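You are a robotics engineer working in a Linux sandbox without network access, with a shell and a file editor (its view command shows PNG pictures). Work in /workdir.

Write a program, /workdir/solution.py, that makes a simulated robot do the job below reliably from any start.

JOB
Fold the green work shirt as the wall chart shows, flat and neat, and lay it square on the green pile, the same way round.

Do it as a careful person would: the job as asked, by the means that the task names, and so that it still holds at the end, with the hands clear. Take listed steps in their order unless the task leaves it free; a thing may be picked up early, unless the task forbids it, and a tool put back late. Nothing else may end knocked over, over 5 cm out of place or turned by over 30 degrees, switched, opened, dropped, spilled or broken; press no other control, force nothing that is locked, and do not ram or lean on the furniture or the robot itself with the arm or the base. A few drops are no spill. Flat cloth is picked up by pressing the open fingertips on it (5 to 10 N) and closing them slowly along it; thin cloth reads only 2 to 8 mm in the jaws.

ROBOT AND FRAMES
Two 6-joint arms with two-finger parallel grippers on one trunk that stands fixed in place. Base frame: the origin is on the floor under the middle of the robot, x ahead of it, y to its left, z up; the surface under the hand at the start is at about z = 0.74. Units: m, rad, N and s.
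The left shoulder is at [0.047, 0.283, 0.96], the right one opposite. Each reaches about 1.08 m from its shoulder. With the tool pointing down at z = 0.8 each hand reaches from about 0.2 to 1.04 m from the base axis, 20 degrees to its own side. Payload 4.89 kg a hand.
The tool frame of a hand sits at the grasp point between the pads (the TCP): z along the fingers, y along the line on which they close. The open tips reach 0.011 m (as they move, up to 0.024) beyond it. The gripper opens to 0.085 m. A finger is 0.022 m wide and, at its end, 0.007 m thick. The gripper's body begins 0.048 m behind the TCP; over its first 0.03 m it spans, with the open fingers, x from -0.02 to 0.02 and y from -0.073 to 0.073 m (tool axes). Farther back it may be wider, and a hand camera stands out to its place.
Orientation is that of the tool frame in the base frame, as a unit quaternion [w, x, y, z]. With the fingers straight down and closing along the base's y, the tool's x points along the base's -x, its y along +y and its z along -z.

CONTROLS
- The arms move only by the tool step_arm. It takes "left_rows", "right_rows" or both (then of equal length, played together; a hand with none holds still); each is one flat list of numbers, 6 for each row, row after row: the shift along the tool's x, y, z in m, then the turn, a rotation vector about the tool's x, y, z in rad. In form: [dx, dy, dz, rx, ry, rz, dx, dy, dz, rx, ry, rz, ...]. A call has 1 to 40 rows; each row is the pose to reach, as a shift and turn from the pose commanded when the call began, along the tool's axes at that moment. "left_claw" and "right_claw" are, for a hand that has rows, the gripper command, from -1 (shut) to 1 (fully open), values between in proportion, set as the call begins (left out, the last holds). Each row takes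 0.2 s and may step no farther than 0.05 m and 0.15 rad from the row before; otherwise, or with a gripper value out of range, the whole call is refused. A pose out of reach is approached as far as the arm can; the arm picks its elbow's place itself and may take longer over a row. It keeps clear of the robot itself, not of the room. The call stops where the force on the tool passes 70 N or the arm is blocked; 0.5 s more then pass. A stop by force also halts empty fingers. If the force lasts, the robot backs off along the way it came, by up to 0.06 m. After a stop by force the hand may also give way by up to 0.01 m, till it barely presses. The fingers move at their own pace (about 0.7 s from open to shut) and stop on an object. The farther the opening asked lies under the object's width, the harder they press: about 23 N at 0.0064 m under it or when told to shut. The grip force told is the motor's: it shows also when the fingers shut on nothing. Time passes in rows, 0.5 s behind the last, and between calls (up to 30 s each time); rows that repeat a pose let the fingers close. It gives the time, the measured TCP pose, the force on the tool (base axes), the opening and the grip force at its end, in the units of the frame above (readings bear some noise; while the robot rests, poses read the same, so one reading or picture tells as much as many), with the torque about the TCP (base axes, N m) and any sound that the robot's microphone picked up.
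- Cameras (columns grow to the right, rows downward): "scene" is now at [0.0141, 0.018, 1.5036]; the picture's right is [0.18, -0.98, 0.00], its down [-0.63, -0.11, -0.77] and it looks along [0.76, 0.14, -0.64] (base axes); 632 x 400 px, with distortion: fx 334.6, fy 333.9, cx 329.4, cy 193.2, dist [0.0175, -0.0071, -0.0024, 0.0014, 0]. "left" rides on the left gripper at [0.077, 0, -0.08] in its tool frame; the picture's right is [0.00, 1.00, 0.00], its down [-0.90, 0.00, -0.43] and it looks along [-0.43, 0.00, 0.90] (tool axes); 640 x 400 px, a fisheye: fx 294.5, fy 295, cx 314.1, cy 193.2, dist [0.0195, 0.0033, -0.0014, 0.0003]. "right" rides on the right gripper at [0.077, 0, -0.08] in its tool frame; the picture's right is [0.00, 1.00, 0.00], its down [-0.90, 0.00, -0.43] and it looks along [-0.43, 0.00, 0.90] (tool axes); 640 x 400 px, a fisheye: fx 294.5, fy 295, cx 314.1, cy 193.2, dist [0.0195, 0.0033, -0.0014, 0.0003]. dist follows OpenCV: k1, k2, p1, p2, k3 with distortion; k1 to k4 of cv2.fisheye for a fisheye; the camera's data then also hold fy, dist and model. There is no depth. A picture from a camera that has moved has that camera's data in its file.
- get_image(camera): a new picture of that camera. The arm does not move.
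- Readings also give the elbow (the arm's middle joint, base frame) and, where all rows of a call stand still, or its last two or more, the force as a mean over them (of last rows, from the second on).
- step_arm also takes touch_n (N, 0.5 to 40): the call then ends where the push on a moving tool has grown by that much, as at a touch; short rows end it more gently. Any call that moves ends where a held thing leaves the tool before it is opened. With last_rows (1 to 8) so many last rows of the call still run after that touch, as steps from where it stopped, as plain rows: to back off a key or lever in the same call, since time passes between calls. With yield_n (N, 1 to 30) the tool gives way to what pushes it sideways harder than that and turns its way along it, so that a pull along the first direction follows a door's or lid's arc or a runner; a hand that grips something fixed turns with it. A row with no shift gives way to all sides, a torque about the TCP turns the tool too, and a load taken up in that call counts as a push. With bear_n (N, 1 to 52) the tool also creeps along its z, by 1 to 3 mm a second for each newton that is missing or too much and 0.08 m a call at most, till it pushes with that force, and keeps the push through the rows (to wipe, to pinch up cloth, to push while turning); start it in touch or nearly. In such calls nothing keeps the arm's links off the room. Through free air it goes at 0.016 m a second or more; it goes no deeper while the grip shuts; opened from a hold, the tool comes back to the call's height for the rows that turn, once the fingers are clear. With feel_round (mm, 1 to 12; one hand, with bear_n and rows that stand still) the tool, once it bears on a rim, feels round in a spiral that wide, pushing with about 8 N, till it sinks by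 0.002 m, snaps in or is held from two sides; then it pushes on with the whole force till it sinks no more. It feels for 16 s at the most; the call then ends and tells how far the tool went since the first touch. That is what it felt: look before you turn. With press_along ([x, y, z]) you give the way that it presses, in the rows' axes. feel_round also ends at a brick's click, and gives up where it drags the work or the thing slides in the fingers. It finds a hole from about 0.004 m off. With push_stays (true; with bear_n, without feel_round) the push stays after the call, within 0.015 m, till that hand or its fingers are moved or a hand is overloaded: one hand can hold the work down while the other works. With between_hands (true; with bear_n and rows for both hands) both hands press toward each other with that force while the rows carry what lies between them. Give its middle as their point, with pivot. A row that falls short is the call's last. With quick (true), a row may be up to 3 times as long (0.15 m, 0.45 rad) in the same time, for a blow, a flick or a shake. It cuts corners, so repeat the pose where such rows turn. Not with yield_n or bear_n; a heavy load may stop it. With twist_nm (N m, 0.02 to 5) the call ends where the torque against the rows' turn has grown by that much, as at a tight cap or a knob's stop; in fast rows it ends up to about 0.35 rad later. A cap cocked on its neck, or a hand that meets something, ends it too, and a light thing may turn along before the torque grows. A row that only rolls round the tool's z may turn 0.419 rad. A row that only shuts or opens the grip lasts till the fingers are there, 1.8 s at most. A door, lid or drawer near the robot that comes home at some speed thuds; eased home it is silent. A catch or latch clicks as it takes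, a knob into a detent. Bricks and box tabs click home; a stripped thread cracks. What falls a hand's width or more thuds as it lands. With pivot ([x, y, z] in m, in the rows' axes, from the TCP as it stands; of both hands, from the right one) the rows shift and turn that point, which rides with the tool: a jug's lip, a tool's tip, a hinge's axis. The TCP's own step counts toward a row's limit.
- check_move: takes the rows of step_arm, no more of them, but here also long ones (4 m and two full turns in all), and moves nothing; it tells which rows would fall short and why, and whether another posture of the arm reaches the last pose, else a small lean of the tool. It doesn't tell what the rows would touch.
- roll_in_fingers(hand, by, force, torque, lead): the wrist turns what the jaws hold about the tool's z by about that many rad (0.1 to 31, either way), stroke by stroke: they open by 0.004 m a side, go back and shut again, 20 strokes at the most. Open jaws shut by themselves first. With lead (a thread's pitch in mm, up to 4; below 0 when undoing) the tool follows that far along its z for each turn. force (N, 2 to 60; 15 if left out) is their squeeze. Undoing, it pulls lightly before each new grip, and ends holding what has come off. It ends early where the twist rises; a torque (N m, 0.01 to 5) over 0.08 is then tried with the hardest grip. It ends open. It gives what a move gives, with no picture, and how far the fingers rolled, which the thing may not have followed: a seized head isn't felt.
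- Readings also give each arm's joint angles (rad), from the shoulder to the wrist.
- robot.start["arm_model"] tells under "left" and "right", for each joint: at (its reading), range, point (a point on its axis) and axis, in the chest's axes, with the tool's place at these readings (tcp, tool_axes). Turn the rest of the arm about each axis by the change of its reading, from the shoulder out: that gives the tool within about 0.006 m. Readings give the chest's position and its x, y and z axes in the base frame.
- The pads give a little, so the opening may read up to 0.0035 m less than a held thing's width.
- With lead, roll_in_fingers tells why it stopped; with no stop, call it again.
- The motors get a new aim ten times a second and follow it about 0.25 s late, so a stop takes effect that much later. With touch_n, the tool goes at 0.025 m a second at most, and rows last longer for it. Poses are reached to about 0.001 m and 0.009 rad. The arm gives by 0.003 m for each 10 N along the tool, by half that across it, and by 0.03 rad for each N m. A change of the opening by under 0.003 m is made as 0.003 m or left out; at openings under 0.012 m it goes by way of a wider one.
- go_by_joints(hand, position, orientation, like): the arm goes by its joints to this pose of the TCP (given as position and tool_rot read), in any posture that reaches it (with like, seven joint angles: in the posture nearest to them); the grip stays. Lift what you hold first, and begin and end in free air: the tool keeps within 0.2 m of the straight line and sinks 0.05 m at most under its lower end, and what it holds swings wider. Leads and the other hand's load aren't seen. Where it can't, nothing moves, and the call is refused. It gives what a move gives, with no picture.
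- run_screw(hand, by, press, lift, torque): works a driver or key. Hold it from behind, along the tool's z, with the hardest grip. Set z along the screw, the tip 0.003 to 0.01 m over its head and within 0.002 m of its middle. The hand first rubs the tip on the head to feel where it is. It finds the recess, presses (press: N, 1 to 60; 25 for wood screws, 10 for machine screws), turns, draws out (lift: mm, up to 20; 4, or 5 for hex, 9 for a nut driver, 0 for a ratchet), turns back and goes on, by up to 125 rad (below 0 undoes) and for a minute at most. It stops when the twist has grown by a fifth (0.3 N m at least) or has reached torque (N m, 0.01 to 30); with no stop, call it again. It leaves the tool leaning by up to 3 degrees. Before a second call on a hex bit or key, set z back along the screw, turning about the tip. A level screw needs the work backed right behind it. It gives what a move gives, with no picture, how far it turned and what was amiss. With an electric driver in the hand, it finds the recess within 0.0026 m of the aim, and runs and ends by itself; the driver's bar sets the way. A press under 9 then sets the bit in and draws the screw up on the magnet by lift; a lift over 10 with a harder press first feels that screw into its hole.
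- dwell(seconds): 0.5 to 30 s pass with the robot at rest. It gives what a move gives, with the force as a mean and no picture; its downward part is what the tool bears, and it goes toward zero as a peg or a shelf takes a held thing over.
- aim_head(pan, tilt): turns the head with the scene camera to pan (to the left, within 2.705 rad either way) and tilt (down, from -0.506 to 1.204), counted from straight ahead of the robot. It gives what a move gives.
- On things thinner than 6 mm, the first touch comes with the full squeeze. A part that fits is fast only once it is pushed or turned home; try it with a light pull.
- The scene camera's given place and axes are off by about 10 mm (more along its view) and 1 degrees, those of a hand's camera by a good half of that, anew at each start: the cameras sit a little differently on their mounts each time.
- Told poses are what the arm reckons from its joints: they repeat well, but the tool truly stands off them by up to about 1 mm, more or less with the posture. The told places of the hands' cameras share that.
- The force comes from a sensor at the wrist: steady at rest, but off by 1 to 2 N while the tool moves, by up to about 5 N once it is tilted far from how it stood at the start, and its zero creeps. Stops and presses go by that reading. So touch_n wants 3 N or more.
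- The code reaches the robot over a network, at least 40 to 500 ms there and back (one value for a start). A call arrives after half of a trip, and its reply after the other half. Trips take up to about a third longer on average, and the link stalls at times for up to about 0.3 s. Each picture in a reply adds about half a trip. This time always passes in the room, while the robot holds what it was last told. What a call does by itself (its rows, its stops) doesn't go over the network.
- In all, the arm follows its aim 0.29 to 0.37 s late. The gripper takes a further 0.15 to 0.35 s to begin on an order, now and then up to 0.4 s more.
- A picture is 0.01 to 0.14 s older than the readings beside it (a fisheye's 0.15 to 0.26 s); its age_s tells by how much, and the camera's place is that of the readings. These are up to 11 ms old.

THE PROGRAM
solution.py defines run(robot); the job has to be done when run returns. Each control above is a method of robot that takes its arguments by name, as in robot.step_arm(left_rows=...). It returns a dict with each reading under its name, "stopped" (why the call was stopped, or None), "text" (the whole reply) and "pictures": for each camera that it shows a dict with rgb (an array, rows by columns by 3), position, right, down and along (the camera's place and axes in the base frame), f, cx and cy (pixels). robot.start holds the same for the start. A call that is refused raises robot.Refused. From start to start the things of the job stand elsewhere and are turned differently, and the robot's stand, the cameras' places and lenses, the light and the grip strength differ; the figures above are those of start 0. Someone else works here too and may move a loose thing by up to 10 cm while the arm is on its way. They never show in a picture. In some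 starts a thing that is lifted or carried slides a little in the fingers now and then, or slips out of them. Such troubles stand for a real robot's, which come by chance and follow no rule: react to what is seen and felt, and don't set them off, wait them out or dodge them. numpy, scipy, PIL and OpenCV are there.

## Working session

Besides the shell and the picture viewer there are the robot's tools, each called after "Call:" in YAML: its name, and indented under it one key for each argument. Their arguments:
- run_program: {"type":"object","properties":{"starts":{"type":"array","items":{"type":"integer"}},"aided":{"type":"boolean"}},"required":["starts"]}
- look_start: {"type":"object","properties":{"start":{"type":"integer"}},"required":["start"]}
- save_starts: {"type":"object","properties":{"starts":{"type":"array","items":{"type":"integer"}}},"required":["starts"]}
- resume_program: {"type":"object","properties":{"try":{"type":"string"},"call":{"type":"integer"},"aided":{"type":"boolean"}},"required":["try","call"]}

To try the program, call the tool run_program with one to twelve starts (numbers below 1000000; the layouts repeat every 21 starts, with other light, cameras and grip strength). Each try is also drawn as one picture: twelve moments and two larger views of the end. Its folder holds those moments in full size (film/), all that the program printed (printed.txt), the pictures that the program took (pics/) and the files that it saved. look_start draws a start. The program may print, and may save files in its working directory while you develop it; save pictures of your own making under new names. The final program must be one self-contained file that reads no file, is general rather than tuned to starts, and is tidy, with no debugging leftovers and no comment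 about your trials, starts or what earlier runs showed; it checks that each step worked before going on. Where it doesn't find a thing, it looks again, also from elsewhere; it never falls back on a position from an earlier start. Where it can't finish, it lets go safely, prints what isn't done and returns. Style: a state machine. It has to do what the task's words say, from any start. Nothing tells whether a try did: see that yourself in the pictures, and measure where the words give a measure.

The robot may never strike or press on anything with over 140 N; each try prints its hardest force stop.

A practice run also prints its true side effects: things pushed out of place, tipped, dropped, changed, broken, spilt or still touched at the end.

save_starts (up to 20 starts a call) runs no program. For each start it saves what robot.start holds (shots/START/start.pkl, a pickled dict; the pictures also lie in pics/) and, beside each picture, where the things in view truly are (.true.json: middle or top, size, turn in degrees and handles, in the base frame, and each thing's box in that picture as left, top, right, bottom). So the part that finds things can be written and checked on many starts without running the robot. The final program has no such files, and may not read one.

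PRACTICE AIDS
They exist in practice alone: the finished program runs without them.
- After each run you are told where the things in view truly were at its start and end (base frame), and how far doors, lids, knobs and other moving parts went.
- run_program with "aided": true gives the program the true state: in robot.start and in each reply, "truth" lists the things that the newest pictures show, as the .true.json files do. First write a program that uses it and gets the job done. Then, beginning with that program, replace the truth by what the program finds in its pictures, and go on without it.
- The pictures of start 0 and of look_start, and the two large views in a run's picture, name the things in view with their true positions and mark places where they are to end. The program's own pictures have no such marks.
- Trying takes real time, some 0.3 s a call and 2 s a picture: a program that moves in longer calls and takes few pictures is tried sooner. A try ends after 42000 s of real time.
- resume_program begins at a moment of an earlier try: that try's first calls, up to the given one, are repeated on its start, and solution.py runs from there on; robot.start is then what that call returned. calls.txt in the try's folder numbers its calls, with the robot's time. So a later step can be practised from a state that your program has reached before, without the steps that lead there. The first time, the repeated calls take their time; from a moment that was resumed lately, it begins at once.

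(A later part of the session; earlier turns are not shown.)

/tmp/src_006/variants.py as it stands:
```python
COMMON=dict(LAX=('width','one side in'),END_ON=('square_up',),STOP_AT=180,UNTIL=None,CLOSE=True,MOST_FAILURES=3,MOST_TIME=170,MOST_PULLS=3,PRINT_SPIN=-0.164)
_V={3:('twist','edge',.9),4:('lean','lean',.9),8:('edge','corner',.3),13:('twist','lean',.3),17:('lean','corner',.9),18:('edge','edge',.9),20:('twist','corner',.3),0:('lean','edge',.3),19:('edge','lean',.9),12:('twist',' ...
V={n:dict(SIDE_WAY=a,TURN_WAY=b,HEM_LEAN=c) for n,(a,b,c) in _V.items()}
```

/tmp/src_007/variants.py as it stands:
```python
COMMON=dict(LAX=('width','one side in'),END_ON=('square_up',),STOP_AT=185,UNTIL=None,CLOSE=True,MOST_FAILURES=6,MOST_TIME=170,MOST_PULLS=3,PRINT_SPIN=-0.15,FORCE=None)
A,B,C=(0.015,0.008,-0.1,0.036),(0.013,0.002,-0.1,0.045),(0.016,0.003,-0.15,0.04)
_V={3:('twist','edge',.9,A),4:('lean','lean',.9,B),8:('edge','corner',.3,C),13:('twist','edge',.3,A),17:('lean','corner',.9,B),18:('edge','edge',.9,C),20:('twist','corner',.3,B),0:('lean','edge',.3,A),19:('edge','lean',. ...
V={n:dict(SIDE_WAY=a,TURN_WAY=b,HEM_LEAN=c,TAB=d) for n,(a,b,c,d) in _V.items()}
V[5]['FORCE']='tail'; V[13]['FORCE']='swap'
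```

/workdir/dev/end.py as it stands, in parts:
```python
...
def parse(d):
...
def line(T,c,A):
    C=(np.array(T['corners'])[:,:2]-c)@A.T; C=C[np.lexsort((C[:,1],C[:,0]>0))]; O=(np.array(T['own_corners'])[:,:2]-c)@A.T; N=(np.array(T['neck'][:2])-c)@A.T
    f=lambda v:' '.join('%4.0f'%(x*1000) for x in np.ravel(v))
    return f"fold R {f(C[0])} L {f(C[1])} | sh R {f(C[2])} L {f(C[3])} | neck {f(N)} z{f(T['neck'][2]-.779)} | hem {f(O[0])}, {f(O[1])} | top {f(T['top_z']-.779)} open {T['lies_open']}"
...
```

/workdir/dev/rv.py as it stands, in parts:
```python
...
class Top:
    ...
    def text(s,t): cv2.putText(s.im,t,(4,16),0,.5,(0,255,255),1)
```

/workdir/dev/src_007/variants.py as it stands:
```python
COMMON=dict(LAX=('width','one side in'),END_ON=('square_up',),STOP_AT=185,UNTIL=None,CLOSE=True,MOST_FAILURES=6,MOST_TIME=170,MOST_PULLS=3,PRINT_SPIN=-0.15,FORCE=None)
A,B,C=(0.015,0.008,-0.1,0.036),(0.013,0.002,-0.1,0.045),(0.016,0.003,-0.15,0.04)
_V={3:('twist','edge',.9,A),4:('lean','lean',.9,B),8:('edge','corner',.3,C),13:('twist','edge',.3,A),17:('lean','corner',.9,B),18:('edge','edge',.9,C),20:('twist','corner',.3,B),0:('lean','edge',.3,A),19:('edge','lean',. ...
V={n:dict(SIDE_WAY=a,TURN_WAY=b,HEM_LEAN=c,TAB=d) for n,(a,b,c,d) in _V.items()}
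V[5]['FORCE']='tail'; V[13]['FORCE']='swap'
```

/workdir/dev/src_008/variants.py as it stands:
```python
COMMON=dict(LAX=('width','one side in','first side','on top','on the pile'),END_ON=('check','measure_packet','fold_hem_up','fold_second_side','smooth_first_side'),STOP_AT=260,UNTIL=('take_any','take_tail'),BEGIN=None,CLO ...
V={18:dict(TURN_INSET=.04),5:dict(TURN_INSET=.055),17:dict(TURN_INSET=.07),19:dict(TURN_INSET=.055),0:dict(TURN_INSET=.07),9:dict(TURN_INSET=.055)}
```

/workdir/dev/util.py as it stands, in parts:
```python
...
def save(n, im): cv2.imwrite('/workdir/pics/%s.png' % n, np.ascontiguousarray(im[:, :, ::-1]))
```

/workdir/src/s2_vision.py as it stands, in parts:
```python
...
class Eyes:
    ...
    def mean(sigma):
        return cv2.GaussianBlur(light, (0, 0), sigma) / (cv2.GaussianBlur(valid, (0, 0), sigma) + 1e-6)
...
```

```bash
cd /workdir/dev; for r in 106 117 105 135; do python end.py 022_start$r turn_over,draw_collar,check | tail -n +5 | cut -c1-260; echo; done; grep -A3 -E "^#(97|98|102|103) " ../runs/022_start118/log.txt | grep -v " T " | cut -c1-200
```

```text
   98 turn_o fold R -130  470 L -108  534 | sh R  151  451 L  158  512 | neck   11  442 z 352 | hem  -29  468,   68  464 | top  380 open 0.07 l [-0.097  0.471] z0.367 F[ 1.2  1.  -0.6] w0.0081 r [0.129 0.46 ] z0.370 F[-0.8 -0.2  0.2] w0.0081
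   99 turn_o fold R  -50   55 L  -18   84 | sh R -208  279 L -157  304 | neck -144  172 z 345 | hem -143  218,  -93  144 | top  379 open 0.06 l [-0.182  0.274] z0.366 F[-0.   0.2 -0.5] w0.0081 r [-0.056  0.094] z0.370 F[-0.5  0.3  0.2] w0.0081
   100 turn_o fold R -270 -145 L -210 -145 | sh R -185  106 L -247  135 | neck -267    0 z 333 | hem -247   42, -244  -64 | top  349 open 0.06 l [-0.246  0.118] z0.334 F[-0.5 -0.1 -1.4] w0.0076 r [-0.248 -0.126] z0.339 F[-1.   1.1  0.6] w0.0076
   101 turn_o fold R  -53 -152 L -206 -144 | sh R -185  125 L  -44  127 | neck  -76   -1 z 209 | hem  -54   40,  -53  -64 | top  224 open 0.14 l [-0.052  0.115] z0.213 F[-0.2 -0.  -0.8] w0.0076 r [-0.06  -0.126] z0.215 F[-0.7  0.7  0.5] w0.0076
   102 turn_o fold R -175 -136 L -146  132 | sh R  108 -152 L  102  135 | neck   83    2 z  57 | hem  103   45,  106  -64 | top   66 open 0.24 l [0.101 0.121] z0.051 F[-0.8 -1.  -0.3] w0.0076 r [ 0.105 -0.125] z0.049 F[-1.   1.3  2. ] w0.0076
   103 draw_c fold R -176 -135 L -146  132 | sh R  131 -147 L  144  126 | neck  144   -7 z   4 | hem  117   32,  122  -67 | top   44 open 0.27 l [0.136 0.183] z0.175 F[ 0.1  0.9 -0.3] w0.0448 r [ 0.143 -0.141] z0.176 F[0.1 0.1 0.3] w0.0448
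   104 draw_c fold R -176 -135 L -146  132 | sh R  131 -147 L  144  126 | neck  144   -7 z   4 | hem  117   32,  122  -67 | top   44 open 0.27 l [-0.068  0.297] z0.403 F[0.4 0.8 0.1] w0.0448 r [-0.002 -0.002] z0.404 F[-0.4 -0.3  1.1] w0.0448
   108 draw_c fold R -176 -135 L -146  132 | sh R  131 -147 L  144  126 | neck  145   -8 z   5 | hem  117   31,  121  -67 | top   44 open 0.27 r [ 0.141 -0.014] z0.019 F[ 0.2 -0.6  5.1] w0.0703
   109 draw_c fold R -173 -133 L -145  131 | sh R  141 -141 L  144  126 | neck  159    1 z   2 | hem  118   33,  124  -66 | top   48 open 0.28 r [ 0.156 -0.002] z0.018 F[-1.3 -2.3  3.7] w0.07
   110 draw_c fold R -174 -134 L -146  131 | sh R  139 -142 L  144  126 | neck  154   -1 z   2 | hem  116   32,  123  -66 | top   47 open 0.27 r [ 0.156 -0.001] z0.138 F[-0.4 -0.5 -0.3] w0.0697
   111 check fold R -174 -134 L -146  131 | sh R  139 -142 L  144  126 | neck  154   -1 z   2 | hem  116   32,  123  -66 | top   47 open 0.27 l [-0.066  0.295] z0.405 F[-0.4  0.5 -0.5] w0.0448 r [-0.001 -0.001] z0.403 F[0.  0.  0.7] w0.0448

   87 turn_o fold R -261 -141 L -185 -125 | sh R -180  101 L -258  147 | neck -278    7 z 320 | hem -250   62, -253  -76 | top  346 open 0.07 l [-0.254  0.113] z0.337 F[ 0.6 -1.2 -0.5] w0.008 r [-0.256 -0.128] z0.338 F[ 0.1  1.8 -0.1] w0.0083
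   88 turn_o fold R -179 -148 L  -54 -135 | sh R -180  129 L  -53  152 | neck  -86    9 z 196 | hem  -55   63,  -61  -73 | top  220 open 0.13 l [-0.059  0.114] z0.212 F[ 0.1 -1.1 -0.8] w0.008 r [-0.063 -0.124] z0.212 F[-0.4  1.1  0.5] w0.0083
   89 turn_o fold R -157 -138 L -144  129 | sh R  100 -139 L  118  138 | neck   73   16 z  50 | hem  104   74,  102  -70 | top   62 open 0.22 l [0.098 0.125] z0.048 F[ 0.1 -2.1 -0.3] w0.008 r [ 0.101 -0.121] z0.048 F[0.1 0.8 1.7] w0.0083
   90 draw_c fold R -156 -136 L -144  130 | sh R  147 -124 L  149  143 | neck  150   16 z   2 | hem  127   56,  122  -71 | top   51 open 0.26 l [0.143 0.186] z0.174 F[0.4 0.5 0.4] w0.0451 r [ 0.15  -0.136] z0.175 F[-0.1 -0.1  0. ] w0.0451
   91 draw_c fold R -156 -136 L -144  130 | sh R  147 -124 L  149  143 | neck  150   16 z   2 | hem  127   56,  122  -71 | top   51 open 0.26 l [-0.052  0.3  ] z0.403 F[ 0.3 -0.1 -0.4] w0.0451 r [-0.     0.001] z0.404 F[-0.5 -0.2  0.4] w0.0451
   95 check fold R -156 -136 L -144  130 | sh R  147 -124 L  149  143 | neck  150   16 z   2 | hem  127   56,  122  -71 | top   51 open 0.26 l [-0.051  0.3  ] z0.404 F[ 0.3 -0.1 -0.3] w0.0451 r [-0.     0.001] z0.404 F[-0.3 -0.2  0.7] w0.0451

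   95 turn_o fold R  -66  283 L  -51  342 | sh R -325  368 L -323  426 | neck -210  353 z 345 | hem -233  371, -136  366 | top  382 open 0.08 l [-0.279  0.407] z0.374 F[ 0.2 -0.5 -1.1] w0.0076 r [-0.079  0.341] z0.372 F[-0.3  0.3 -0.9] w0.0076
   96 turn_o fold R -257 -152 L -224 -146 | sh R -234  146 L -253  153 | neck -273   20 z 324 | hem -257   48, -246  -66 | top  351 open 0.06 l [-0.248  0.106] z0.341 F[ 0.3 -1.3 -1.3] w0.0072 r [-0.256 -0.127] z0.339 F[-0.1  1.6 -0.7] w0.0072
   97 turn_o fold R -189 -146 L  -58 -146 | sh R -204  136 L  -54  155 | neck  -81   22 z 203 | hem  -61   50,  -51  -64 | top  228 open 0.15 l [-0.054  0.108] z0.217 F[-0.5 -1.4 -1.1] w0.0072 r [-0.062 -0.125] z0.217 F[ 0.4  1.2 -0.5] w0.0072
   98 turn_o fold R -167 -137 L -159  135 | sh R   95 -148 L   98  154 | neck   77   22 z  47 | hem   97   61,  108  -63 | top   83 open 0.24 l [0.1   0.115] z0.055 F[-1.2 -1.6 -0.9] w0.0072 r [ 0.1   -0.124] z0.055 F[0.6 1.3 0.3] w0.0072
   99 draw_c fold R -167 -136 L -160  135 | sh R  131 -148 L  132  144 | neck  155   19 z   3 | hem  152   43,  127  -60 | top   40 open 0.28 l [0.148 0.18 ] z0.177 F[ 0.5 -0.5  0.9] w0.0454 r [ 0.154 -0.141] z0.179 F[-0.1 -0.1  0. ] w0.0454
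   100 draw_c fold R -167 -136 L -160  135 | sh R  131 -148 L  132  144 | neck  155   19 z   3 | hem  152   43,  127  -60 | top   40 open 0.28 l [-0.056  0.296] z0.404 F[-0.4 -0.  -0.2] w0.0454 r [ 0.    -0.003] z0.404 F[0.2 0.1 0.3] w0.0454
   104 check fold R -167 -136 L -160  135 | sh R  131 -148 L  132  144 | neck  155   19 z   3 | hem  152   43,  127  -60 | top   40 open 0.28 l [-0.055  0.297] z0.404 F[ 0.7 -0.4 -0.3] w0.0454 r [ 0.    -0.003] z0.404 F[0.1 0.3 0. ] w0.0454

   100 turn_o fold R  -43  456 L  -36  516 | sh R  213  466 L  219  524 | neck   76  451 z 346 | hem   73  486,  171  468 | top  375 open 0.06 l [-0.013  0.482] z0.369 F[ 0.2  0.3 -1.2] w0.0095 r [0.209 0.463] z0.370 F[-0.8 -0.2 -0.7] w0.006
   101 turn_o fold R  -41   84 L   -0  113 | sh R -220  264 L -168  318 | neck -115  195 z 345 | hem  -81  225,  -38  139 | top  371 open 0.07 l [-0.145  0.284] z0.369 F[ 0.1  1.1 -1.3] w0.0095 r [-0.018  0.108] z0.371 F[ 0.1 -0.2 -0.6] w0.0053
   102 turn_o fold R -254 -126 L -208 -118 | sh R -274  140 L -236  150 | neck -264   19 z 326 | hem -208   24, -247  -86 | top  341 open 0.07 l [-0.23   0.115] z0.330 F[-1.1 -5.3 -2.3] w0.0095 r [-0.252 -0.123] z0.341 F[ 0.4  1.3 -1. ] w0.0053
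   103 turn_o fold R  -57 -124 L -209 -105 | sh R -197  152 L  -51  153 | neck  -76   19 z 200 | hem  -37   29,  -54  -85 | top  220 open 0.15 l [-0.053  0.118] z0.215 F[-1.1 -1.1 -1.6] w0.0092 r [-0.058 -0.122] z0.217 F[ 0.   0.5 -0.6] w0.0053
   104 turn_o fold R -183 -111 L -168  160 | sh R  104 -121 L  102  156 | neck   80   23 z  48 | hem  127   44,  112  -83 | top   63 open 0.24 l [0.102 0.126] z0.051 F[-2.5 -1.6 -1.2] w0.0095 r [ 0.108 -0.118] z0.051 F[-1.2  0.9  0.7] w0.0053
   105 draw_c fold R -183 -111 L -170  160 | sh R  131 -113 L  143  152 | neck  148   26 z   2 | hem  132   34,  126  -86 | top   39 open 0.28 l [0.138 0.194] z0.178 F[-0.7  2.8 -0.4] w0.0455 r [ 0.145 -0.136] z0.180 F[-0.1 -0.3 -0.5] w0.0452
   106 draw_c fold R -183 -111 L -170  160 | sh R  131 -113 L  143  152 | neck  148   26 z   2 | hem  132   34,  126  -86 | top   39 open 0.28 l [-0.054  0.326] z0.404 F[-0.2  0.6 -0.5] w0.0455 r [-0.002 -0.001] z0.404 F[ 0.2 -0.4 -0.5] w0.0452
   110 check fold R -183 -111 L -170  160 | sh R  131 -113 L  143  152 | neck  148   26 z   2 | hem  132   34,  126  -86 | top   39 open 0.28 l [-0.053  0.325] z0.404 F[-0.2  0.1 -0.9] w0.0455 r [-0.001  0.001] z0.404 F[-0.2 -0.3  0.1] w0.0452

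#97 smooth_chest step_arm rows=7 {'quick': True, 'right_claw': 0.0588235294117645} t=176.2 wall=8302 stopped=stopped in row 3 (right hand): the held thing left the tool; the commanded pose is now the 
     right [0.4688, -0.3953, 0.8629] F [0.2, -0.7, 0.4] w 0.044
#98 smooth_chest step_arm rows=3 {'right_claw': 0.0588235294117645} t=177.4 wall=8377 stopped=None
     right [0.5809, -0.3798, 0.8086] F [-4.9, -1.9, 8.7] w 0.0455
#99 smooth_chest step_arm rows=1 {'bear_n': 10.0} t=178.3 wall=8472 stopped=None
--
#102 smooth_chest step_arm rows=8 {'quick': True, 'right_claw': 0.0588235294117645} t=182.2 wall=8810 stopped=stopped in row 3 (right hand): the held thing left the tool; the commanded pose is now the
     right [0.6161, -0.4082, 0.8633] F [1.1, 0.1, 0.6] w 0.044
#103 smooth_chest step_arm rows=4 {'quick': True, 'right_claw': 0.0588235294117645} t=183.7 wall=8910 stopped=None
     right [0.5437, -0.5821, 0.8102] F [0.4, 5.8, 9.8] w 0.0455
#104 smooth_chest step_arm rows=1 {'bear_n': 10.0} t=184.6 wall=9019 stopped=None
```

```bash
cd /workdir; python - <<'EOF'
from PIL import Image, ImageDraw
import glob
runs=[106,117,121,118,135,105,110,111]
S=Image.new('RGB',(4*480,2*420))
for i,r in enumerate(runs):
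    im=Image.open(f'runs/022_start{r}/film.png').crop((640+140,600,640+500,915)).resize((480,420),Image.LANCZOS)
    ImageDraw.Draw(im).text((4,4),str(r),fill=(255,255,0)); S.paste(im,(i%4*480,i//4*420))
S.save('pics/a.png')
EOF
ls pics | head; ls shots | head -30; ls runs/*/pics 2>/dev/null | head -3
```

```text
a.png
b.png
c.png
chart.png
m0.png
m1.png
s0.png
s1.png
s10.png
s11.png
0
1
10
11
12
13
14
15
16
17
18
19
2
20
21
22
3
4
42
5
6
7
8
9
```

View /workdir/pics/a.png

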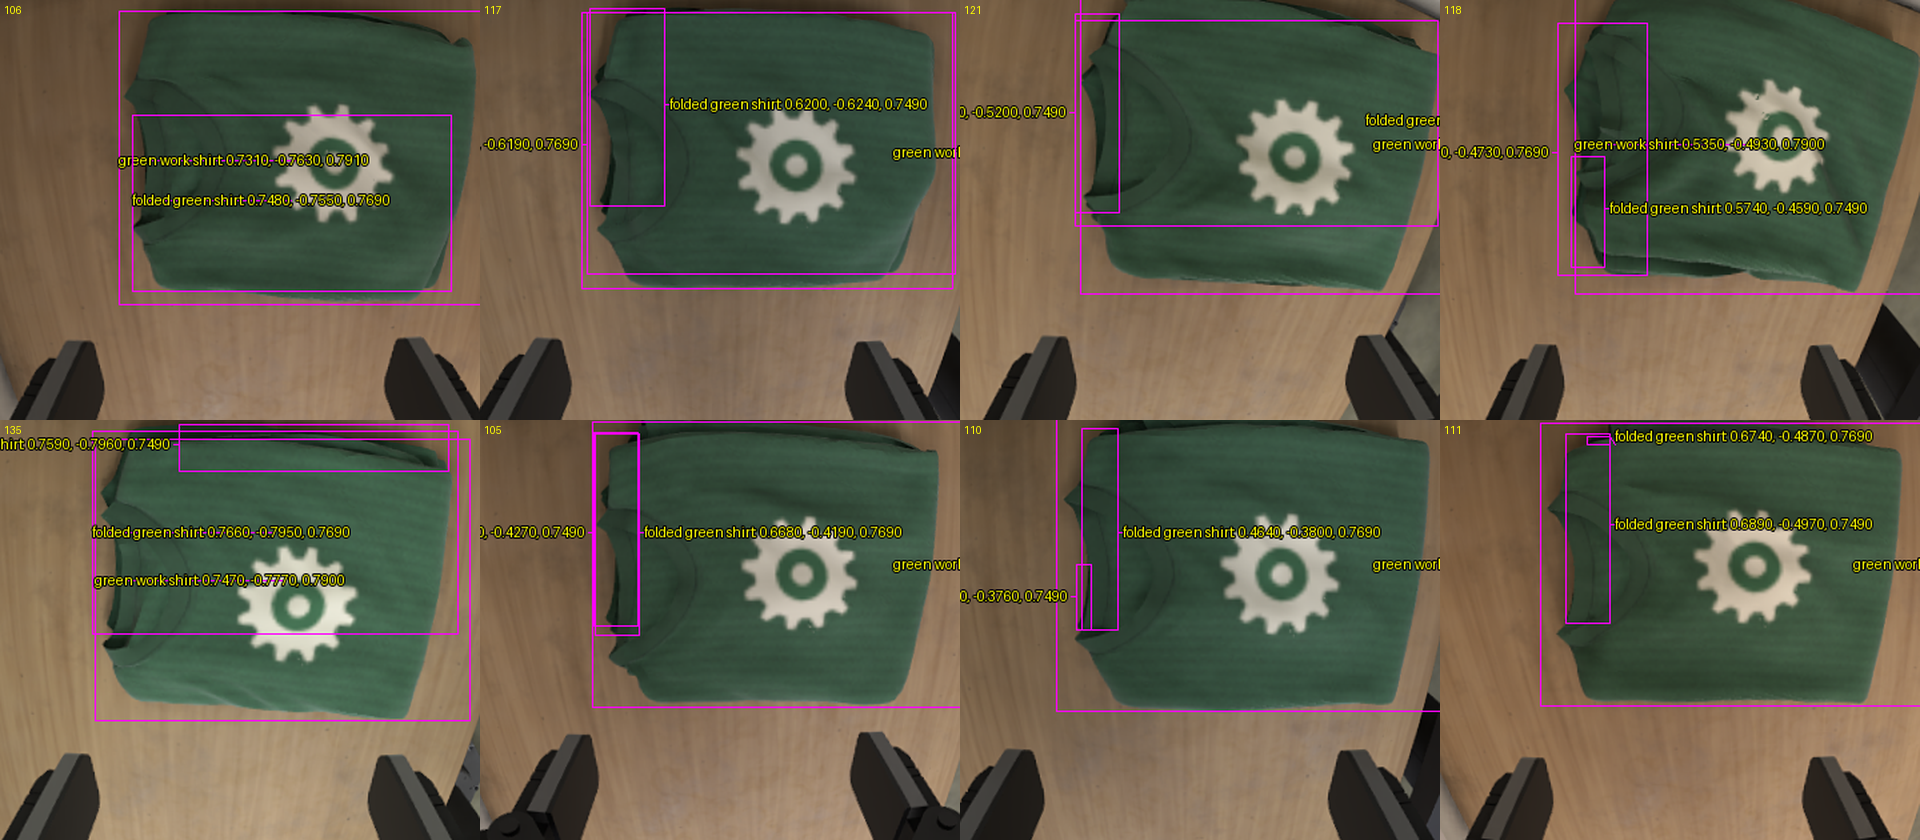

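```bash
cd /workdir/dev; cat > ln.py <<'EOF'
"""ln.py prefixes: lengths from the fold to shoulders, neck and hem: on the table, hanging, landed, at the check"""
from end import *
def lens(T,u):
    C=np.array(T['corners']); s=C@u; o=np.argsort(s); F=C[o[:2]]; S=C[o[2:]]; f=F.mean(0)@u
    return np.array([S.mean(0)@u-f,np.array(T['neck'])@u-f,np.array(T['own_corners'])[:2].mean(0)@u-f,np.array(T['centre'])@u-f])*1000
R=[]
for pre in sys.argv[1:]:
  for d in sorted(glob.glob(f'/workdir/runs/{pre}*')):
    L=parse(d); k=[i for i,c in enumerate(L) if c['st']=='turn_over']
    if not k or '107' in d: continue
    S=[eval(l,{"array":lambda x:("__arr__",x)}) for l in open(d+'/states.txt')]; _,_,job,room=[s for s in S if s[1]=='turn_over'][-1]
    pa=job[2]['packet'][2]['angle']; a=room[2]['pile'][2]['angle']; u0=np.r_[np.cos(pa),np.sin(pa),0]; u1=np.r_[np.cos(a),np.sin(a),0]
    j=max(i for i in k if 'bear_n' in L[i]['arg']); hang=L[k[-1]-2]; z=np.array(hang['T']['corners'])[:,2]; tip=np.mean([hang['H'][h][0][2] for h in('left','right')])-.023
    ck=[c for c in L if c['st']=='check'][0]; fs=job[2]['fold_to_shoulders']; bite=np.clip(2*fs-.665+.041,.06,.09)
    r=np.r_[lens(L[k[0]-1]['T'],u0),lens(L[j]['T'],u0)[:2],lens(L[k[-1]+1]['T'],u1),lens(ck['T'],u1)[:2],fs*1000,(fs-bite)*1000,(tip-np.sort(z)[:2])*1000]; R.append(r)
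    print('%-13s'%d.split('/')[-1],'table sh %3.0f neck %3.0f hem %3.0f mid %3.0f | pinched %3.0f %3.0f | laid sh %3.0f neck %3.0f hem %3.0f mid %3.0f | check %3.0f %3.0f | seen %3.0f hanging %3.0f true %3.0f %3.0f'%tuple(r))
print(np.mean(R,0).round(),np.std(R,0).round())
EOF
python ln.py 021 022
```

```text
021_start102  table sh 333 neck 347 hem 305 mid 157 | pinched 282 302 | laid sh 299 neck 317 hem 298 mid 145 | check 300 328 | seen 357 hanging 267 true 264 246
021_start104  table sh 336 neck 348 hem 302 mid 163 | pinched 288 305 | laid sh 314 neck 320 hem 300 mid 156 | check 312 328 | seen 353 hanging 271 true 246  58
021_start85   table sh 329 neck 348 hem 295 mid 157 | pinched 299 308 | laid sh 311 neck 329 hem 305 mid 155 | check 311 330 | seen 350 hanging 274 true 251 217
021_start86   table sh 334 neck 340 hem 302 mid 154 | pinched 280 304 | laid sh 308 neck 311 hem 296 mid 145 | check 309 320 | seen 350 hanging 274 true 249 208
021_start89   table sh 336 neck 345 hem 293 mid 156 | pinched 273 295 | laid sh 313 neck 323 hem 289 mid 148 | check 315 334 | seen 355 hanging 269 true 249 247
021_start92   table sh 338 neck 351 hem 271 mid 161 | pinched 306 301 | laid sh 314 neck 326 hem 268 mid 153 | check 316 328 | seen 358 hanging 268 true 256 111
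021_start93   table sh 328 neck 328 hem 274 mid 155 | pinched 304 295 | laid sh 307 neck 298 hem 271 mid 139 | check 308 310 | seen 347 hanging 277 true 271 244
021_start94   table sh 330 neck 347 hem 290 mid 160 | pinched 288 299 | laid sh 295 neck 315 hem 277 mid 144 | check 292 318 | seen 355 hanging 269 true 244 240
021_start95   table sh 329 neck 338 hem 294 mid 154 | pinched 276 302 | laid sh 320 neck 323 hem 298 mid 151 | check 320 334 | seen 352 hanging 272 true 267 256
021_start96   table sh 326 neck 342 hem 306 mid 156 | pinched 290 305 | laid sh 305 neck 311 hem 296 mid 146 | check 307 325 | seen 350 hanging 274 true 253 248
021_start97   table sh 321 neck 334 hem 293 mid 149 | pinched 282 294 | laid sh 304 neck 320 hem 296 mid 148 | check 303 321 | seen 350 hanging 274 true 269 105
021_start98   table sh 323 neck 339 hem 303 mid 152 | pinched 292 306 | laid sh 304 neck 314 hem 299 mid 145 | check 309 324 | seen 349 hanging 275 true 265 175
022_start105  table sh 332 neck 342 hem 306 mid 159 | pinched 270 296 | laid sh 295 neck 318 hem 303 mid 146 | check 295 318 | seen 360 hanging 270 true 237  36
022_start106  table sh 331 neck 342 hem 299 mid 158 | pinched 283 307 | laid sh 298 neck 305 hem 281 mid 138 | check 301 314 | seen 350 hanging 274 true 247 243
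022_start110  table sh 326 neck 342 hem 281 mid 152 | pinched 279 293 | laid sh 309 neck 331 hem 286 mid 155 | check 309 338 | seen 359 hanging 269 true 247 227
022_start111  table sh 338 neck 351 hem 292 mid 156 | pinched 304 300 | laid sh 325 neck 332 hem 291 mid 152 | check 325 332 | seen 355 hanging 269 true 250 245
022_start112  table sh 332 neck 343 hem 312 mid 156 | pinched 284 303 | laid sh 308 neck 317 hem 303 mid 148 | check 314 325 | seen 352 hanging 272 true 262 117
022_start114  table sh 326 neck 342 hem 288 mid 150 | pinched 285 308 | laid sh 304 neck 322 hem 294 mid 145 | check 304 330 | seen 345 hanging 279 true 263 251
022_start116  table sh 326 neck 333 hem 299 mid 150 | pinched 288 302 | laid sh 308 neck 326 hem 307 mid 151 | check 310 338 | seen 348 hanging 276 true 275 270
022_start117  table sh 331 neck 345 hem 298 mid 155 | pinched 275 300 | laid sh 298 neck 300 hem 274 mid 132 | check 298 300 | seen 355 hanging 269 true 251 245
022_start118  table sh 333 neck 340 hem 293 mid 155 | pinched 279 298 | laid sh 309 neck 324 hem 300 mid 151 | check 306 333 | seen 353 hanging 271 true 261 259
022_start121  table sh 327 neck 350 hem 284 mid 158 | pinched 286 305 | laid sh 309 neck 325 hem 273 mid 147 | check 309 333 | seen 347 hanging 277 true 248 241
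022_start135  table sh 324 neck 338 hem 300 mid 154 | pinched 287 301 | laid sh 313 neck 324 hem 304 mid 154 | check 313 324 | seen 351 hanging 273 true 258 235
[330. 343. 295. 155. 286. 301. 307. 319. 292. 148. 308. 325. 352. 272.
 256. 205.] [ 5.  6. 10.  3. 10.  4.  7.  9. 12.  6.  8.  9.  4.  3. 10. 68.]
```

```bash
cd /workdir/dev; ls ../runs | tr '\n' ' '; echo; grep -l "===== x_\|===== draw" ../runs/0[012]*/log.txt | grep -v "021\|022"; cat > dr.py <<'EOF'
from end import *
for pre in sys.argv[1:]:
  for d in sorted(glob.glob(f'/workdir/runs/{pre}*')):
    try:
        L=parse(d); S=[eval(l,{"array":lambda x:("__arr__",x)}) for l in open(d+'/states.txt')]
    except Exception: continue
    for i,c in enumerate(L):
        if c['rows']>=4 and 'bear_n' in c['arg'] and 'claw' not in c['arg'] and (c['st'].startswith('x_') and c['st']!='x_shoulders' or c['st']=='draw_collar'):
            p=[s for s in S if s[1]==c['st']][0][3][2]['pile'][2]; a=p['angle']; A=np.array([[np.cos(a),np.sin(a)],[-np.sin(a),np.cos(a)]]); ce=np.array(p['middle'][1])
            h=list(c['H'])[-1]; print(d.split('/')[-1],c['st'],c['arg'],'hand',((c['H'][h][0][:2]-ce)@A.T).round(3),'moved',((c['H'][h][0]-L[i-1]['H'][h][0])[:2]@A.T).round(3))
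            for k in (i-1,i,i+1): print('     ',line(L[k]['T'],ce,A))
EOF
python dr.py 018 019 020 021_start93 021_start86 021_start96 021_start95 022_start116
```

```text
003_start0 004_start13 004_start15 004_start3 005_start0 005_start10 005_start13 005_start14 005_start15 005_start16 005_start19 005_start3 005_start4 005_start5 005_start6 005_start7 006_start0 006_start1 006_start12 006_start13 006_start17 006_start18 006_start19 006_start20 006_start3 006_start4 006_start5 006_start8 007_start0 007_start1 007_start12 007_start13 007_start17 007_start18 007_start19 007_start20 007_start3 007_start4 007_start5 007_start8 008_start0 008_start17 008_start18 008_start19 008_start5 008_start9 009_start17 010_start17 011_start17 012_start17 013_start17 014_start17 015_start17 016_start17 017_start21 017_start22 017_start23 017_start26 017_start28 017_start30 017_start31 017_start32 017_start34 017_start35 017_start36 017_start39 018_start45 018_start46 018_start48 018_start49 018_start50 018_start51 018_start54 018_start57 018_start58 018_start59 018_start61 018_start62 019_start63 019_start64 019_start65 019_start66 019_start68 019_start71 019_start72 019_start78 020_start0 021_start102 021_start104 021_start85 021_start86 021_start89 021_start92 021_start93 021_start94 021_start95 021_start96 021_start97 021_start98 022_start105 022_start106 022_start107 022_start110 022_start111 022_start112 022_start114 022_start116 022_start117 022_start118 022_start121 022_start135 
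../runs/018_start46/log.txt
../runs/018_start48/log.txt
../runs/018_start49/log.txt
../runs/018_start54/log.txt
../runs/018_start58/log.txt
../runs/018_start59/log.txt
../runs/018_start61/log.txt
../runs/018_start62/log.txt
../runs/019_start63/log.txt
../runs/019_start66/log.txt
../runs/019_start78/log.txt
018_start46 draw_collar {'bear_n': 5.0} hand [ 0.159 -0.   ] moved [ 0.032 -0.009]
      fold R -176 -139 L -180  145 | sh R  143 -134 L  150  129 | neck  134   10 z   7 | hem  126   67,  126  -63 | top   38 open 0.28
      fold R -176 -137 L -174  144 | sh R  144 -134 L  153  128 | neck  151    5 z   6 | hem  137   64,  127  -65 | top   41 open 0.28
      fold R -176 -137 L -174  144 | sh R  144 -134 L  153  128 | neck  151    5 z   6 | hem  137   64,  127  -65 | top   41 open 0.28
018_start48 draw_collar {'bear_n': 5.0} hand [ 0.159 -0.001] moved [ 0.031 -0.02 ]
      fold R -166 -140 L -188  134 | sh R  139 -119 L  130  142 | neck  128   24 z  15 | hem  141   69,  138  -54 | top   42 open 0.27
      fold R -165 -139 L -184  133 | sh R  148 -117 L  136  135 | neck  155    8 z   7 | hem  144   61,  145  -62 | top   44 open 0.27
      fold R -165 -139 L -184  133 | sh R  149 -117 L  136  135 | neck  155    8 z   7 | hem  144   61,  145  -62 | top   44 open 0.27
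018_start49 draw_collar {'bear_n': 5.0} hand [0.159 0.018] moved [ 0.037 -0.02 ]
      fold R -171 -148 L -190  133 | sh R  140 -155 L  133  141 | neck  131   38 z  10 | hem  140   40,  123 -116 | top   38 open 0.29
      fold R -171 -147 L -184  134 | sh R  140 -156 L  141  136 | neck  147   28 z  10 | hem  146   32,  123 -116 | top   38 open 0.29
      fold R -171 -147 L -184  134 | sh R  140 -156 L  141  136 | neck  147   28 z  10 | hem  146   32,  123 -116 | top   38 open 0.29
018_start54 draw_collar {'bear_n': 5.0} hand [0.159 0.011] moved [ 0.031 -0.02 ]
      fold R -163 -152 L -187  117 | sh R  160 -121 L  131  152 | neck  134   31 z   7 | hem  141   67,  152  -66 | top   40 open 0.28
      fold R -158 -152 L -176  118 | sh R  162 -125 L  138  150 | neck  160   13 z   4 | hem  156   58,  155  -69 | top   45 open 0.28
      fold R -158 -152 L -176  118 | sh R  162 -125 L  138  150 | neck  160   13 z   4 | hem  156   58,  155  -69 | top   45 open 0.28
018_start58 draw_collar {'bear_n': 5.0} hand [ 0.158 -0.001] moved [ 0.046 -0.018]
      fold R -173 -144 L -193  128 | sh R  136 -137 L  133  138 | neck  118   16 z   8 | hem  139   42,  130  -84 | top   39 open 0.27
      fold R -156 -136 L -156  135 | sh R  146 -153 L  167  126 | neck  157    2 z   8 | hem  180   21,  152  -97 | top   39 open 0.27
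      fold R -156 -136 L -156  135 | sh R  146 -153 L  167  126 | neck  157    2 z   8 | hem  180   21,  152  -97 | top   39 open 0.27
018_start59 draw_collar {'bear_n': 5.0} hand [ 0.159 -0.001] moved [ 0.036 -0.006]
      fold R -156 -133 L -167  136 | sh R  133 -131 L  150  143 | neck  125    4 z  18 | hem  147   44,  121  -70 | top   51 open 0.27
      fold R -151 -127 L -157  133 | sh R  135 -134 L  151  143 | neck  154   -0 z   6 | hem  158   47,  128  -72 | top   54 open 0.26
      fold R -151 -127 L -157  133 | sh R  135 -134 L  151  143 | neck  154   -0 z   6 | hem  158   48,  128  -72 | top   54 open 0.26
018_start61 draw_collar {'bear_n': 5.0} hand [ 0.157 -0.001] moved [ 0.031 -0.001]
      fold R -164 -135 L -185  137 | sh R  144 -123 L  140  154 | neck  132    6 z   7 | hem  146   88,  128  -30 | top   44 open 0.27
      fold R -156 -132 L -180  133 | sh R  157 -127 L  143  157 | neck  154    5 z   8 | hem  152   89,  144  -31 | top   47 open 0.27
      fold R -156 -132 L -180  133 | sh R  157 -127 L  143  157 | neck  154    5 z   8 | hem  152   89,  144  -31 | top   47 open 0.27
018_start62 draw_collar {'bear_n': 5.0} hand [ 0.159 -0.001] moved [ 0.031 -0.002]
      fold R -177 -125 L -183  151 | sh R  134 -136 L  137  153 | neck  132    8 z   7 | hem  134   67,  124  -67 | top   39 open 0.28
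      fold R -172 -122 L -181  151 | sh R  135 -136 L  137  155 | neck  156    8 z   2 | hem  137   68,  128  -68 | top   39 open 0.29
      fold R -172 -122 L -181  151 | sh R  135 -136 L  137  155 | neck  156    8 z   2 | hem  137   68,  128  -68 | top   39 open 0.29
019_start63 draw_collar {'bear_n': 5.0} hand [0.159 0.   ] moved [ 0.012 -0.018]
      fold R -177 -141 L -179  138 | sh R  143 -107 L  136  151 | neck  148   26 z   2 | hem  131   49,  108  -67 | top   36 open 0.28
      fold R -177 -141 L -178  138 | sh R  142 -111 L  143  142 | neck  159   11 z   2 | hem  132   48,  109  -68 | top   36 open 0.29
      fold R -177 -141 L -180  136 | sh R  142 -111 L  143  142 | neck  159   11 z   2 | hem  132   48,  109  -68 | top   36 open 0.29
019_start66 draw_collar {'bear_n': 5.0} hand [0.158 0.001] moved [ 0.02  -0.007]
      fold R -191 -136 L -178  147 | sh R  129 -137 L  139  144 | neck  144   13 z   2 | hem  127   57,   93  -70 | top   36 open 0.28
      fold R -189 -135 L -175  145 | sh R  131 -142 L  146  142 | neck  162    8 z   2 | hem  128   57,   94  -70 | top   35 open 0.29
      fold R -189 -135 L -175  145 | sh R  131 -142 L  146  142 | neck  162    8 z   2 | hem  128   57,   94  -70 | top   35 open 0.29
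019_start78 draw_collar {'bear_n': 5.0} hand [0.158 0.005] moved [ 0.023 -0.019]
      fold R -190 -128 L -194  132 | sh R  131 -118 L  128  150 | neck  141   23 z   2 | hem  115   39,   93  -65 | top   39 open 0.28
      fold R -189 -127 L -193  132 | sh R  135 -122 L  130  146 | neck  160    5 z   2 | hem  115   38,   93  -65 | top   41 open 0.28
      fold R -189 -127 L -193  132 | sh R  135 -122 L  130  146 | neck  160    5 z   2 | hem  115   38,   93  -65 | top   41 open 0.28
021_start93 draw_collar {'bear_n': 5.0} hand [ 0.158 -0.003] moved [ 0.029 -0.015]
      fold R -160 -128 L -179  126 | sh R  126 -111 L  150  128 | neck  129   12 z   7 | hem  150   65,   53  -66 | top   48 open 0.25
      fold R -159 -125 L -168  129 | sh R  174  -73 L  159  124 | neck  152   -1 z   7 | hem  165   62,   58  -66 | top   48 open 0.25
      fold R -159 -125 L -169  129 | sh R  129 -114 L  160  121 | neck  147    0 z   9 | hem  160   56,   57  -66 | top   48 open 0.25
021_start86 draw_collar {'bear_n': 5.0} hand [0.158 0.002] moved [ 0.014 -0.018]
      fold R -178 -108 L -164  161 | sh R  129 -111 L  144  143 | neck  146   25 z  12 | hem  136   54,  110  -51 | top   50 open 0.26
      fold R -178 -107 L -163  161 | sh R  130 -112 L  145  142 | neck  154   11 z  15 | hem  149   36,  111  -53 | top   49 open 0.27
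      fold R -178 -108 L -163  161 | sh R  129 -112 L  145  142 | neck  152   14 z  12 | hem  149   35,  110  -53 | top   52 open 0.27
021_start96 draw_collar {'bear_n': 5.0} hand [0.158 0.001] moved [ 0.016 -0.015]
      fold R -169 -118 L -167  142 | sh R  130 -134 L  144  143 | neck  145   14 z   4 | hem  145   64,  111  -51 | top   45 open 0.27
      fold R -169 -117 L -165  141 | sh R  130 -134 L  145  143 | neck  159    3 z   2 | hem  148   61,  111  -52 | top   46 open 0.28
      fold R -169 -117 L -166  142 | sh R  130 -134 L  145  143 | neck  156    5 z   2 | hem  146   61,  111  -52 | top   46 open 0.28
021_start95 draw_collar {'bear_n': 5.0} hand [ 0.158 -0.   ] moved [ 0.02  -0.008]
      fold R -184 -134 L -180  151 | sh R  139 -122 L  139  139 | neck  141   15 z   2 | hem  138   59,   92  -66 | top   41 open 0.28
      fold R -182 -133 L -178  150 | sh R  142 -127 L  142  137 | neck  159    8 z   2 | hem  139   57,   94  -67 | top   38 open 0.28
      fold R -183 -134 L -179  150 | sh R  141 -127 L  141  137 | neck  155    9 z   2 | hem  138   57,   92  -67 | top   38 open 0.28
022_start116 draw_collar {'bear_n': 5.0} hand [0.158 0.   ] moved [ 0.018 -0.008]
      fold R -183 -140 L -183  147 | sh R  120 -139 L  132  153 | neck  145   17 z   2 | hem  127   31,  121  -92 | top   41 open 0.29
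      fold R -183 -140 L -180  147 | sh R  141 -121 L  135  151 | neck  162    9 z   2 | hem  128   30,  122  -92 | top   41 open 0.3
      fold R -183 -140 L -181  147 | sh R  122 -139 L  134  151 | neck  156   10 z   2 | hem  126   29,  121  -91 | top   41 open 0.29
```

```bash
cd /workdir && ls && cat build.sh && wc -l src/* && cat src/variants.py src/extra.py
```

```text
build.sh
built.py
dev
pics
runs
shots
sim
solution.py
src
start0
#!/bin/bash
# build.sh [debug [run state key=value...]|final]
cd /workdir; cat src/s1_geom.py src/s2_vision.py src/s3_motion.py src/s4_states.py > /workdir/built.py
if [ "$1" = debug ]; then shift; python dev/mkdebug.py "$@"; elif [ "$1" = final ]; then cp built.py solution.py; fi
   23 src/extra.py
  168 src/s1_geom.py
  365 src/s2_vision.py
  293 src/s3_motion.py
  694 src/s4_states.py
  213 src/s9_debug.py
    2 src/variants.py
 1758 total
COMMON=dict(LAX=('width','one side in','first side','on top','on the pile','shoulders do'),END_ON=('check','look_over','x_last','measure_packet','fold_hem_up','fold_second_side','smooth_first_side'),STOP_AT=400,UNTIL=('take_any','take_tail'),BEGIN=None,SCAN=True,CLOSE=(),FORCE=None,SEE=())
V={}
_look_over = Job.look_over


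def look_over(self):
    _look_over(self)
    return self.x_shoulders


def x_shoulders(self):
    arms, pile = self.arms, self.room.pile
    arms.move([self.aside(LEFT)])
    for side in (1, -1):
        arms.set_down({RIGHT: Aim(above(pile.at(0.09, side * 0.1), self.pile_top + 0.012), pile.angle + QUARTER, level=True)})
        arms.press([RIGHT], 4.0, 4, 0.016 * pile.along)
        arms.lift(RIGHT, 0.12)
    return self.x_last


def x_last(self):
    self.square_print()


Job.look_over, Job.x_shoulders, Job.x_last = look_over, x_shoulders, x_last
```

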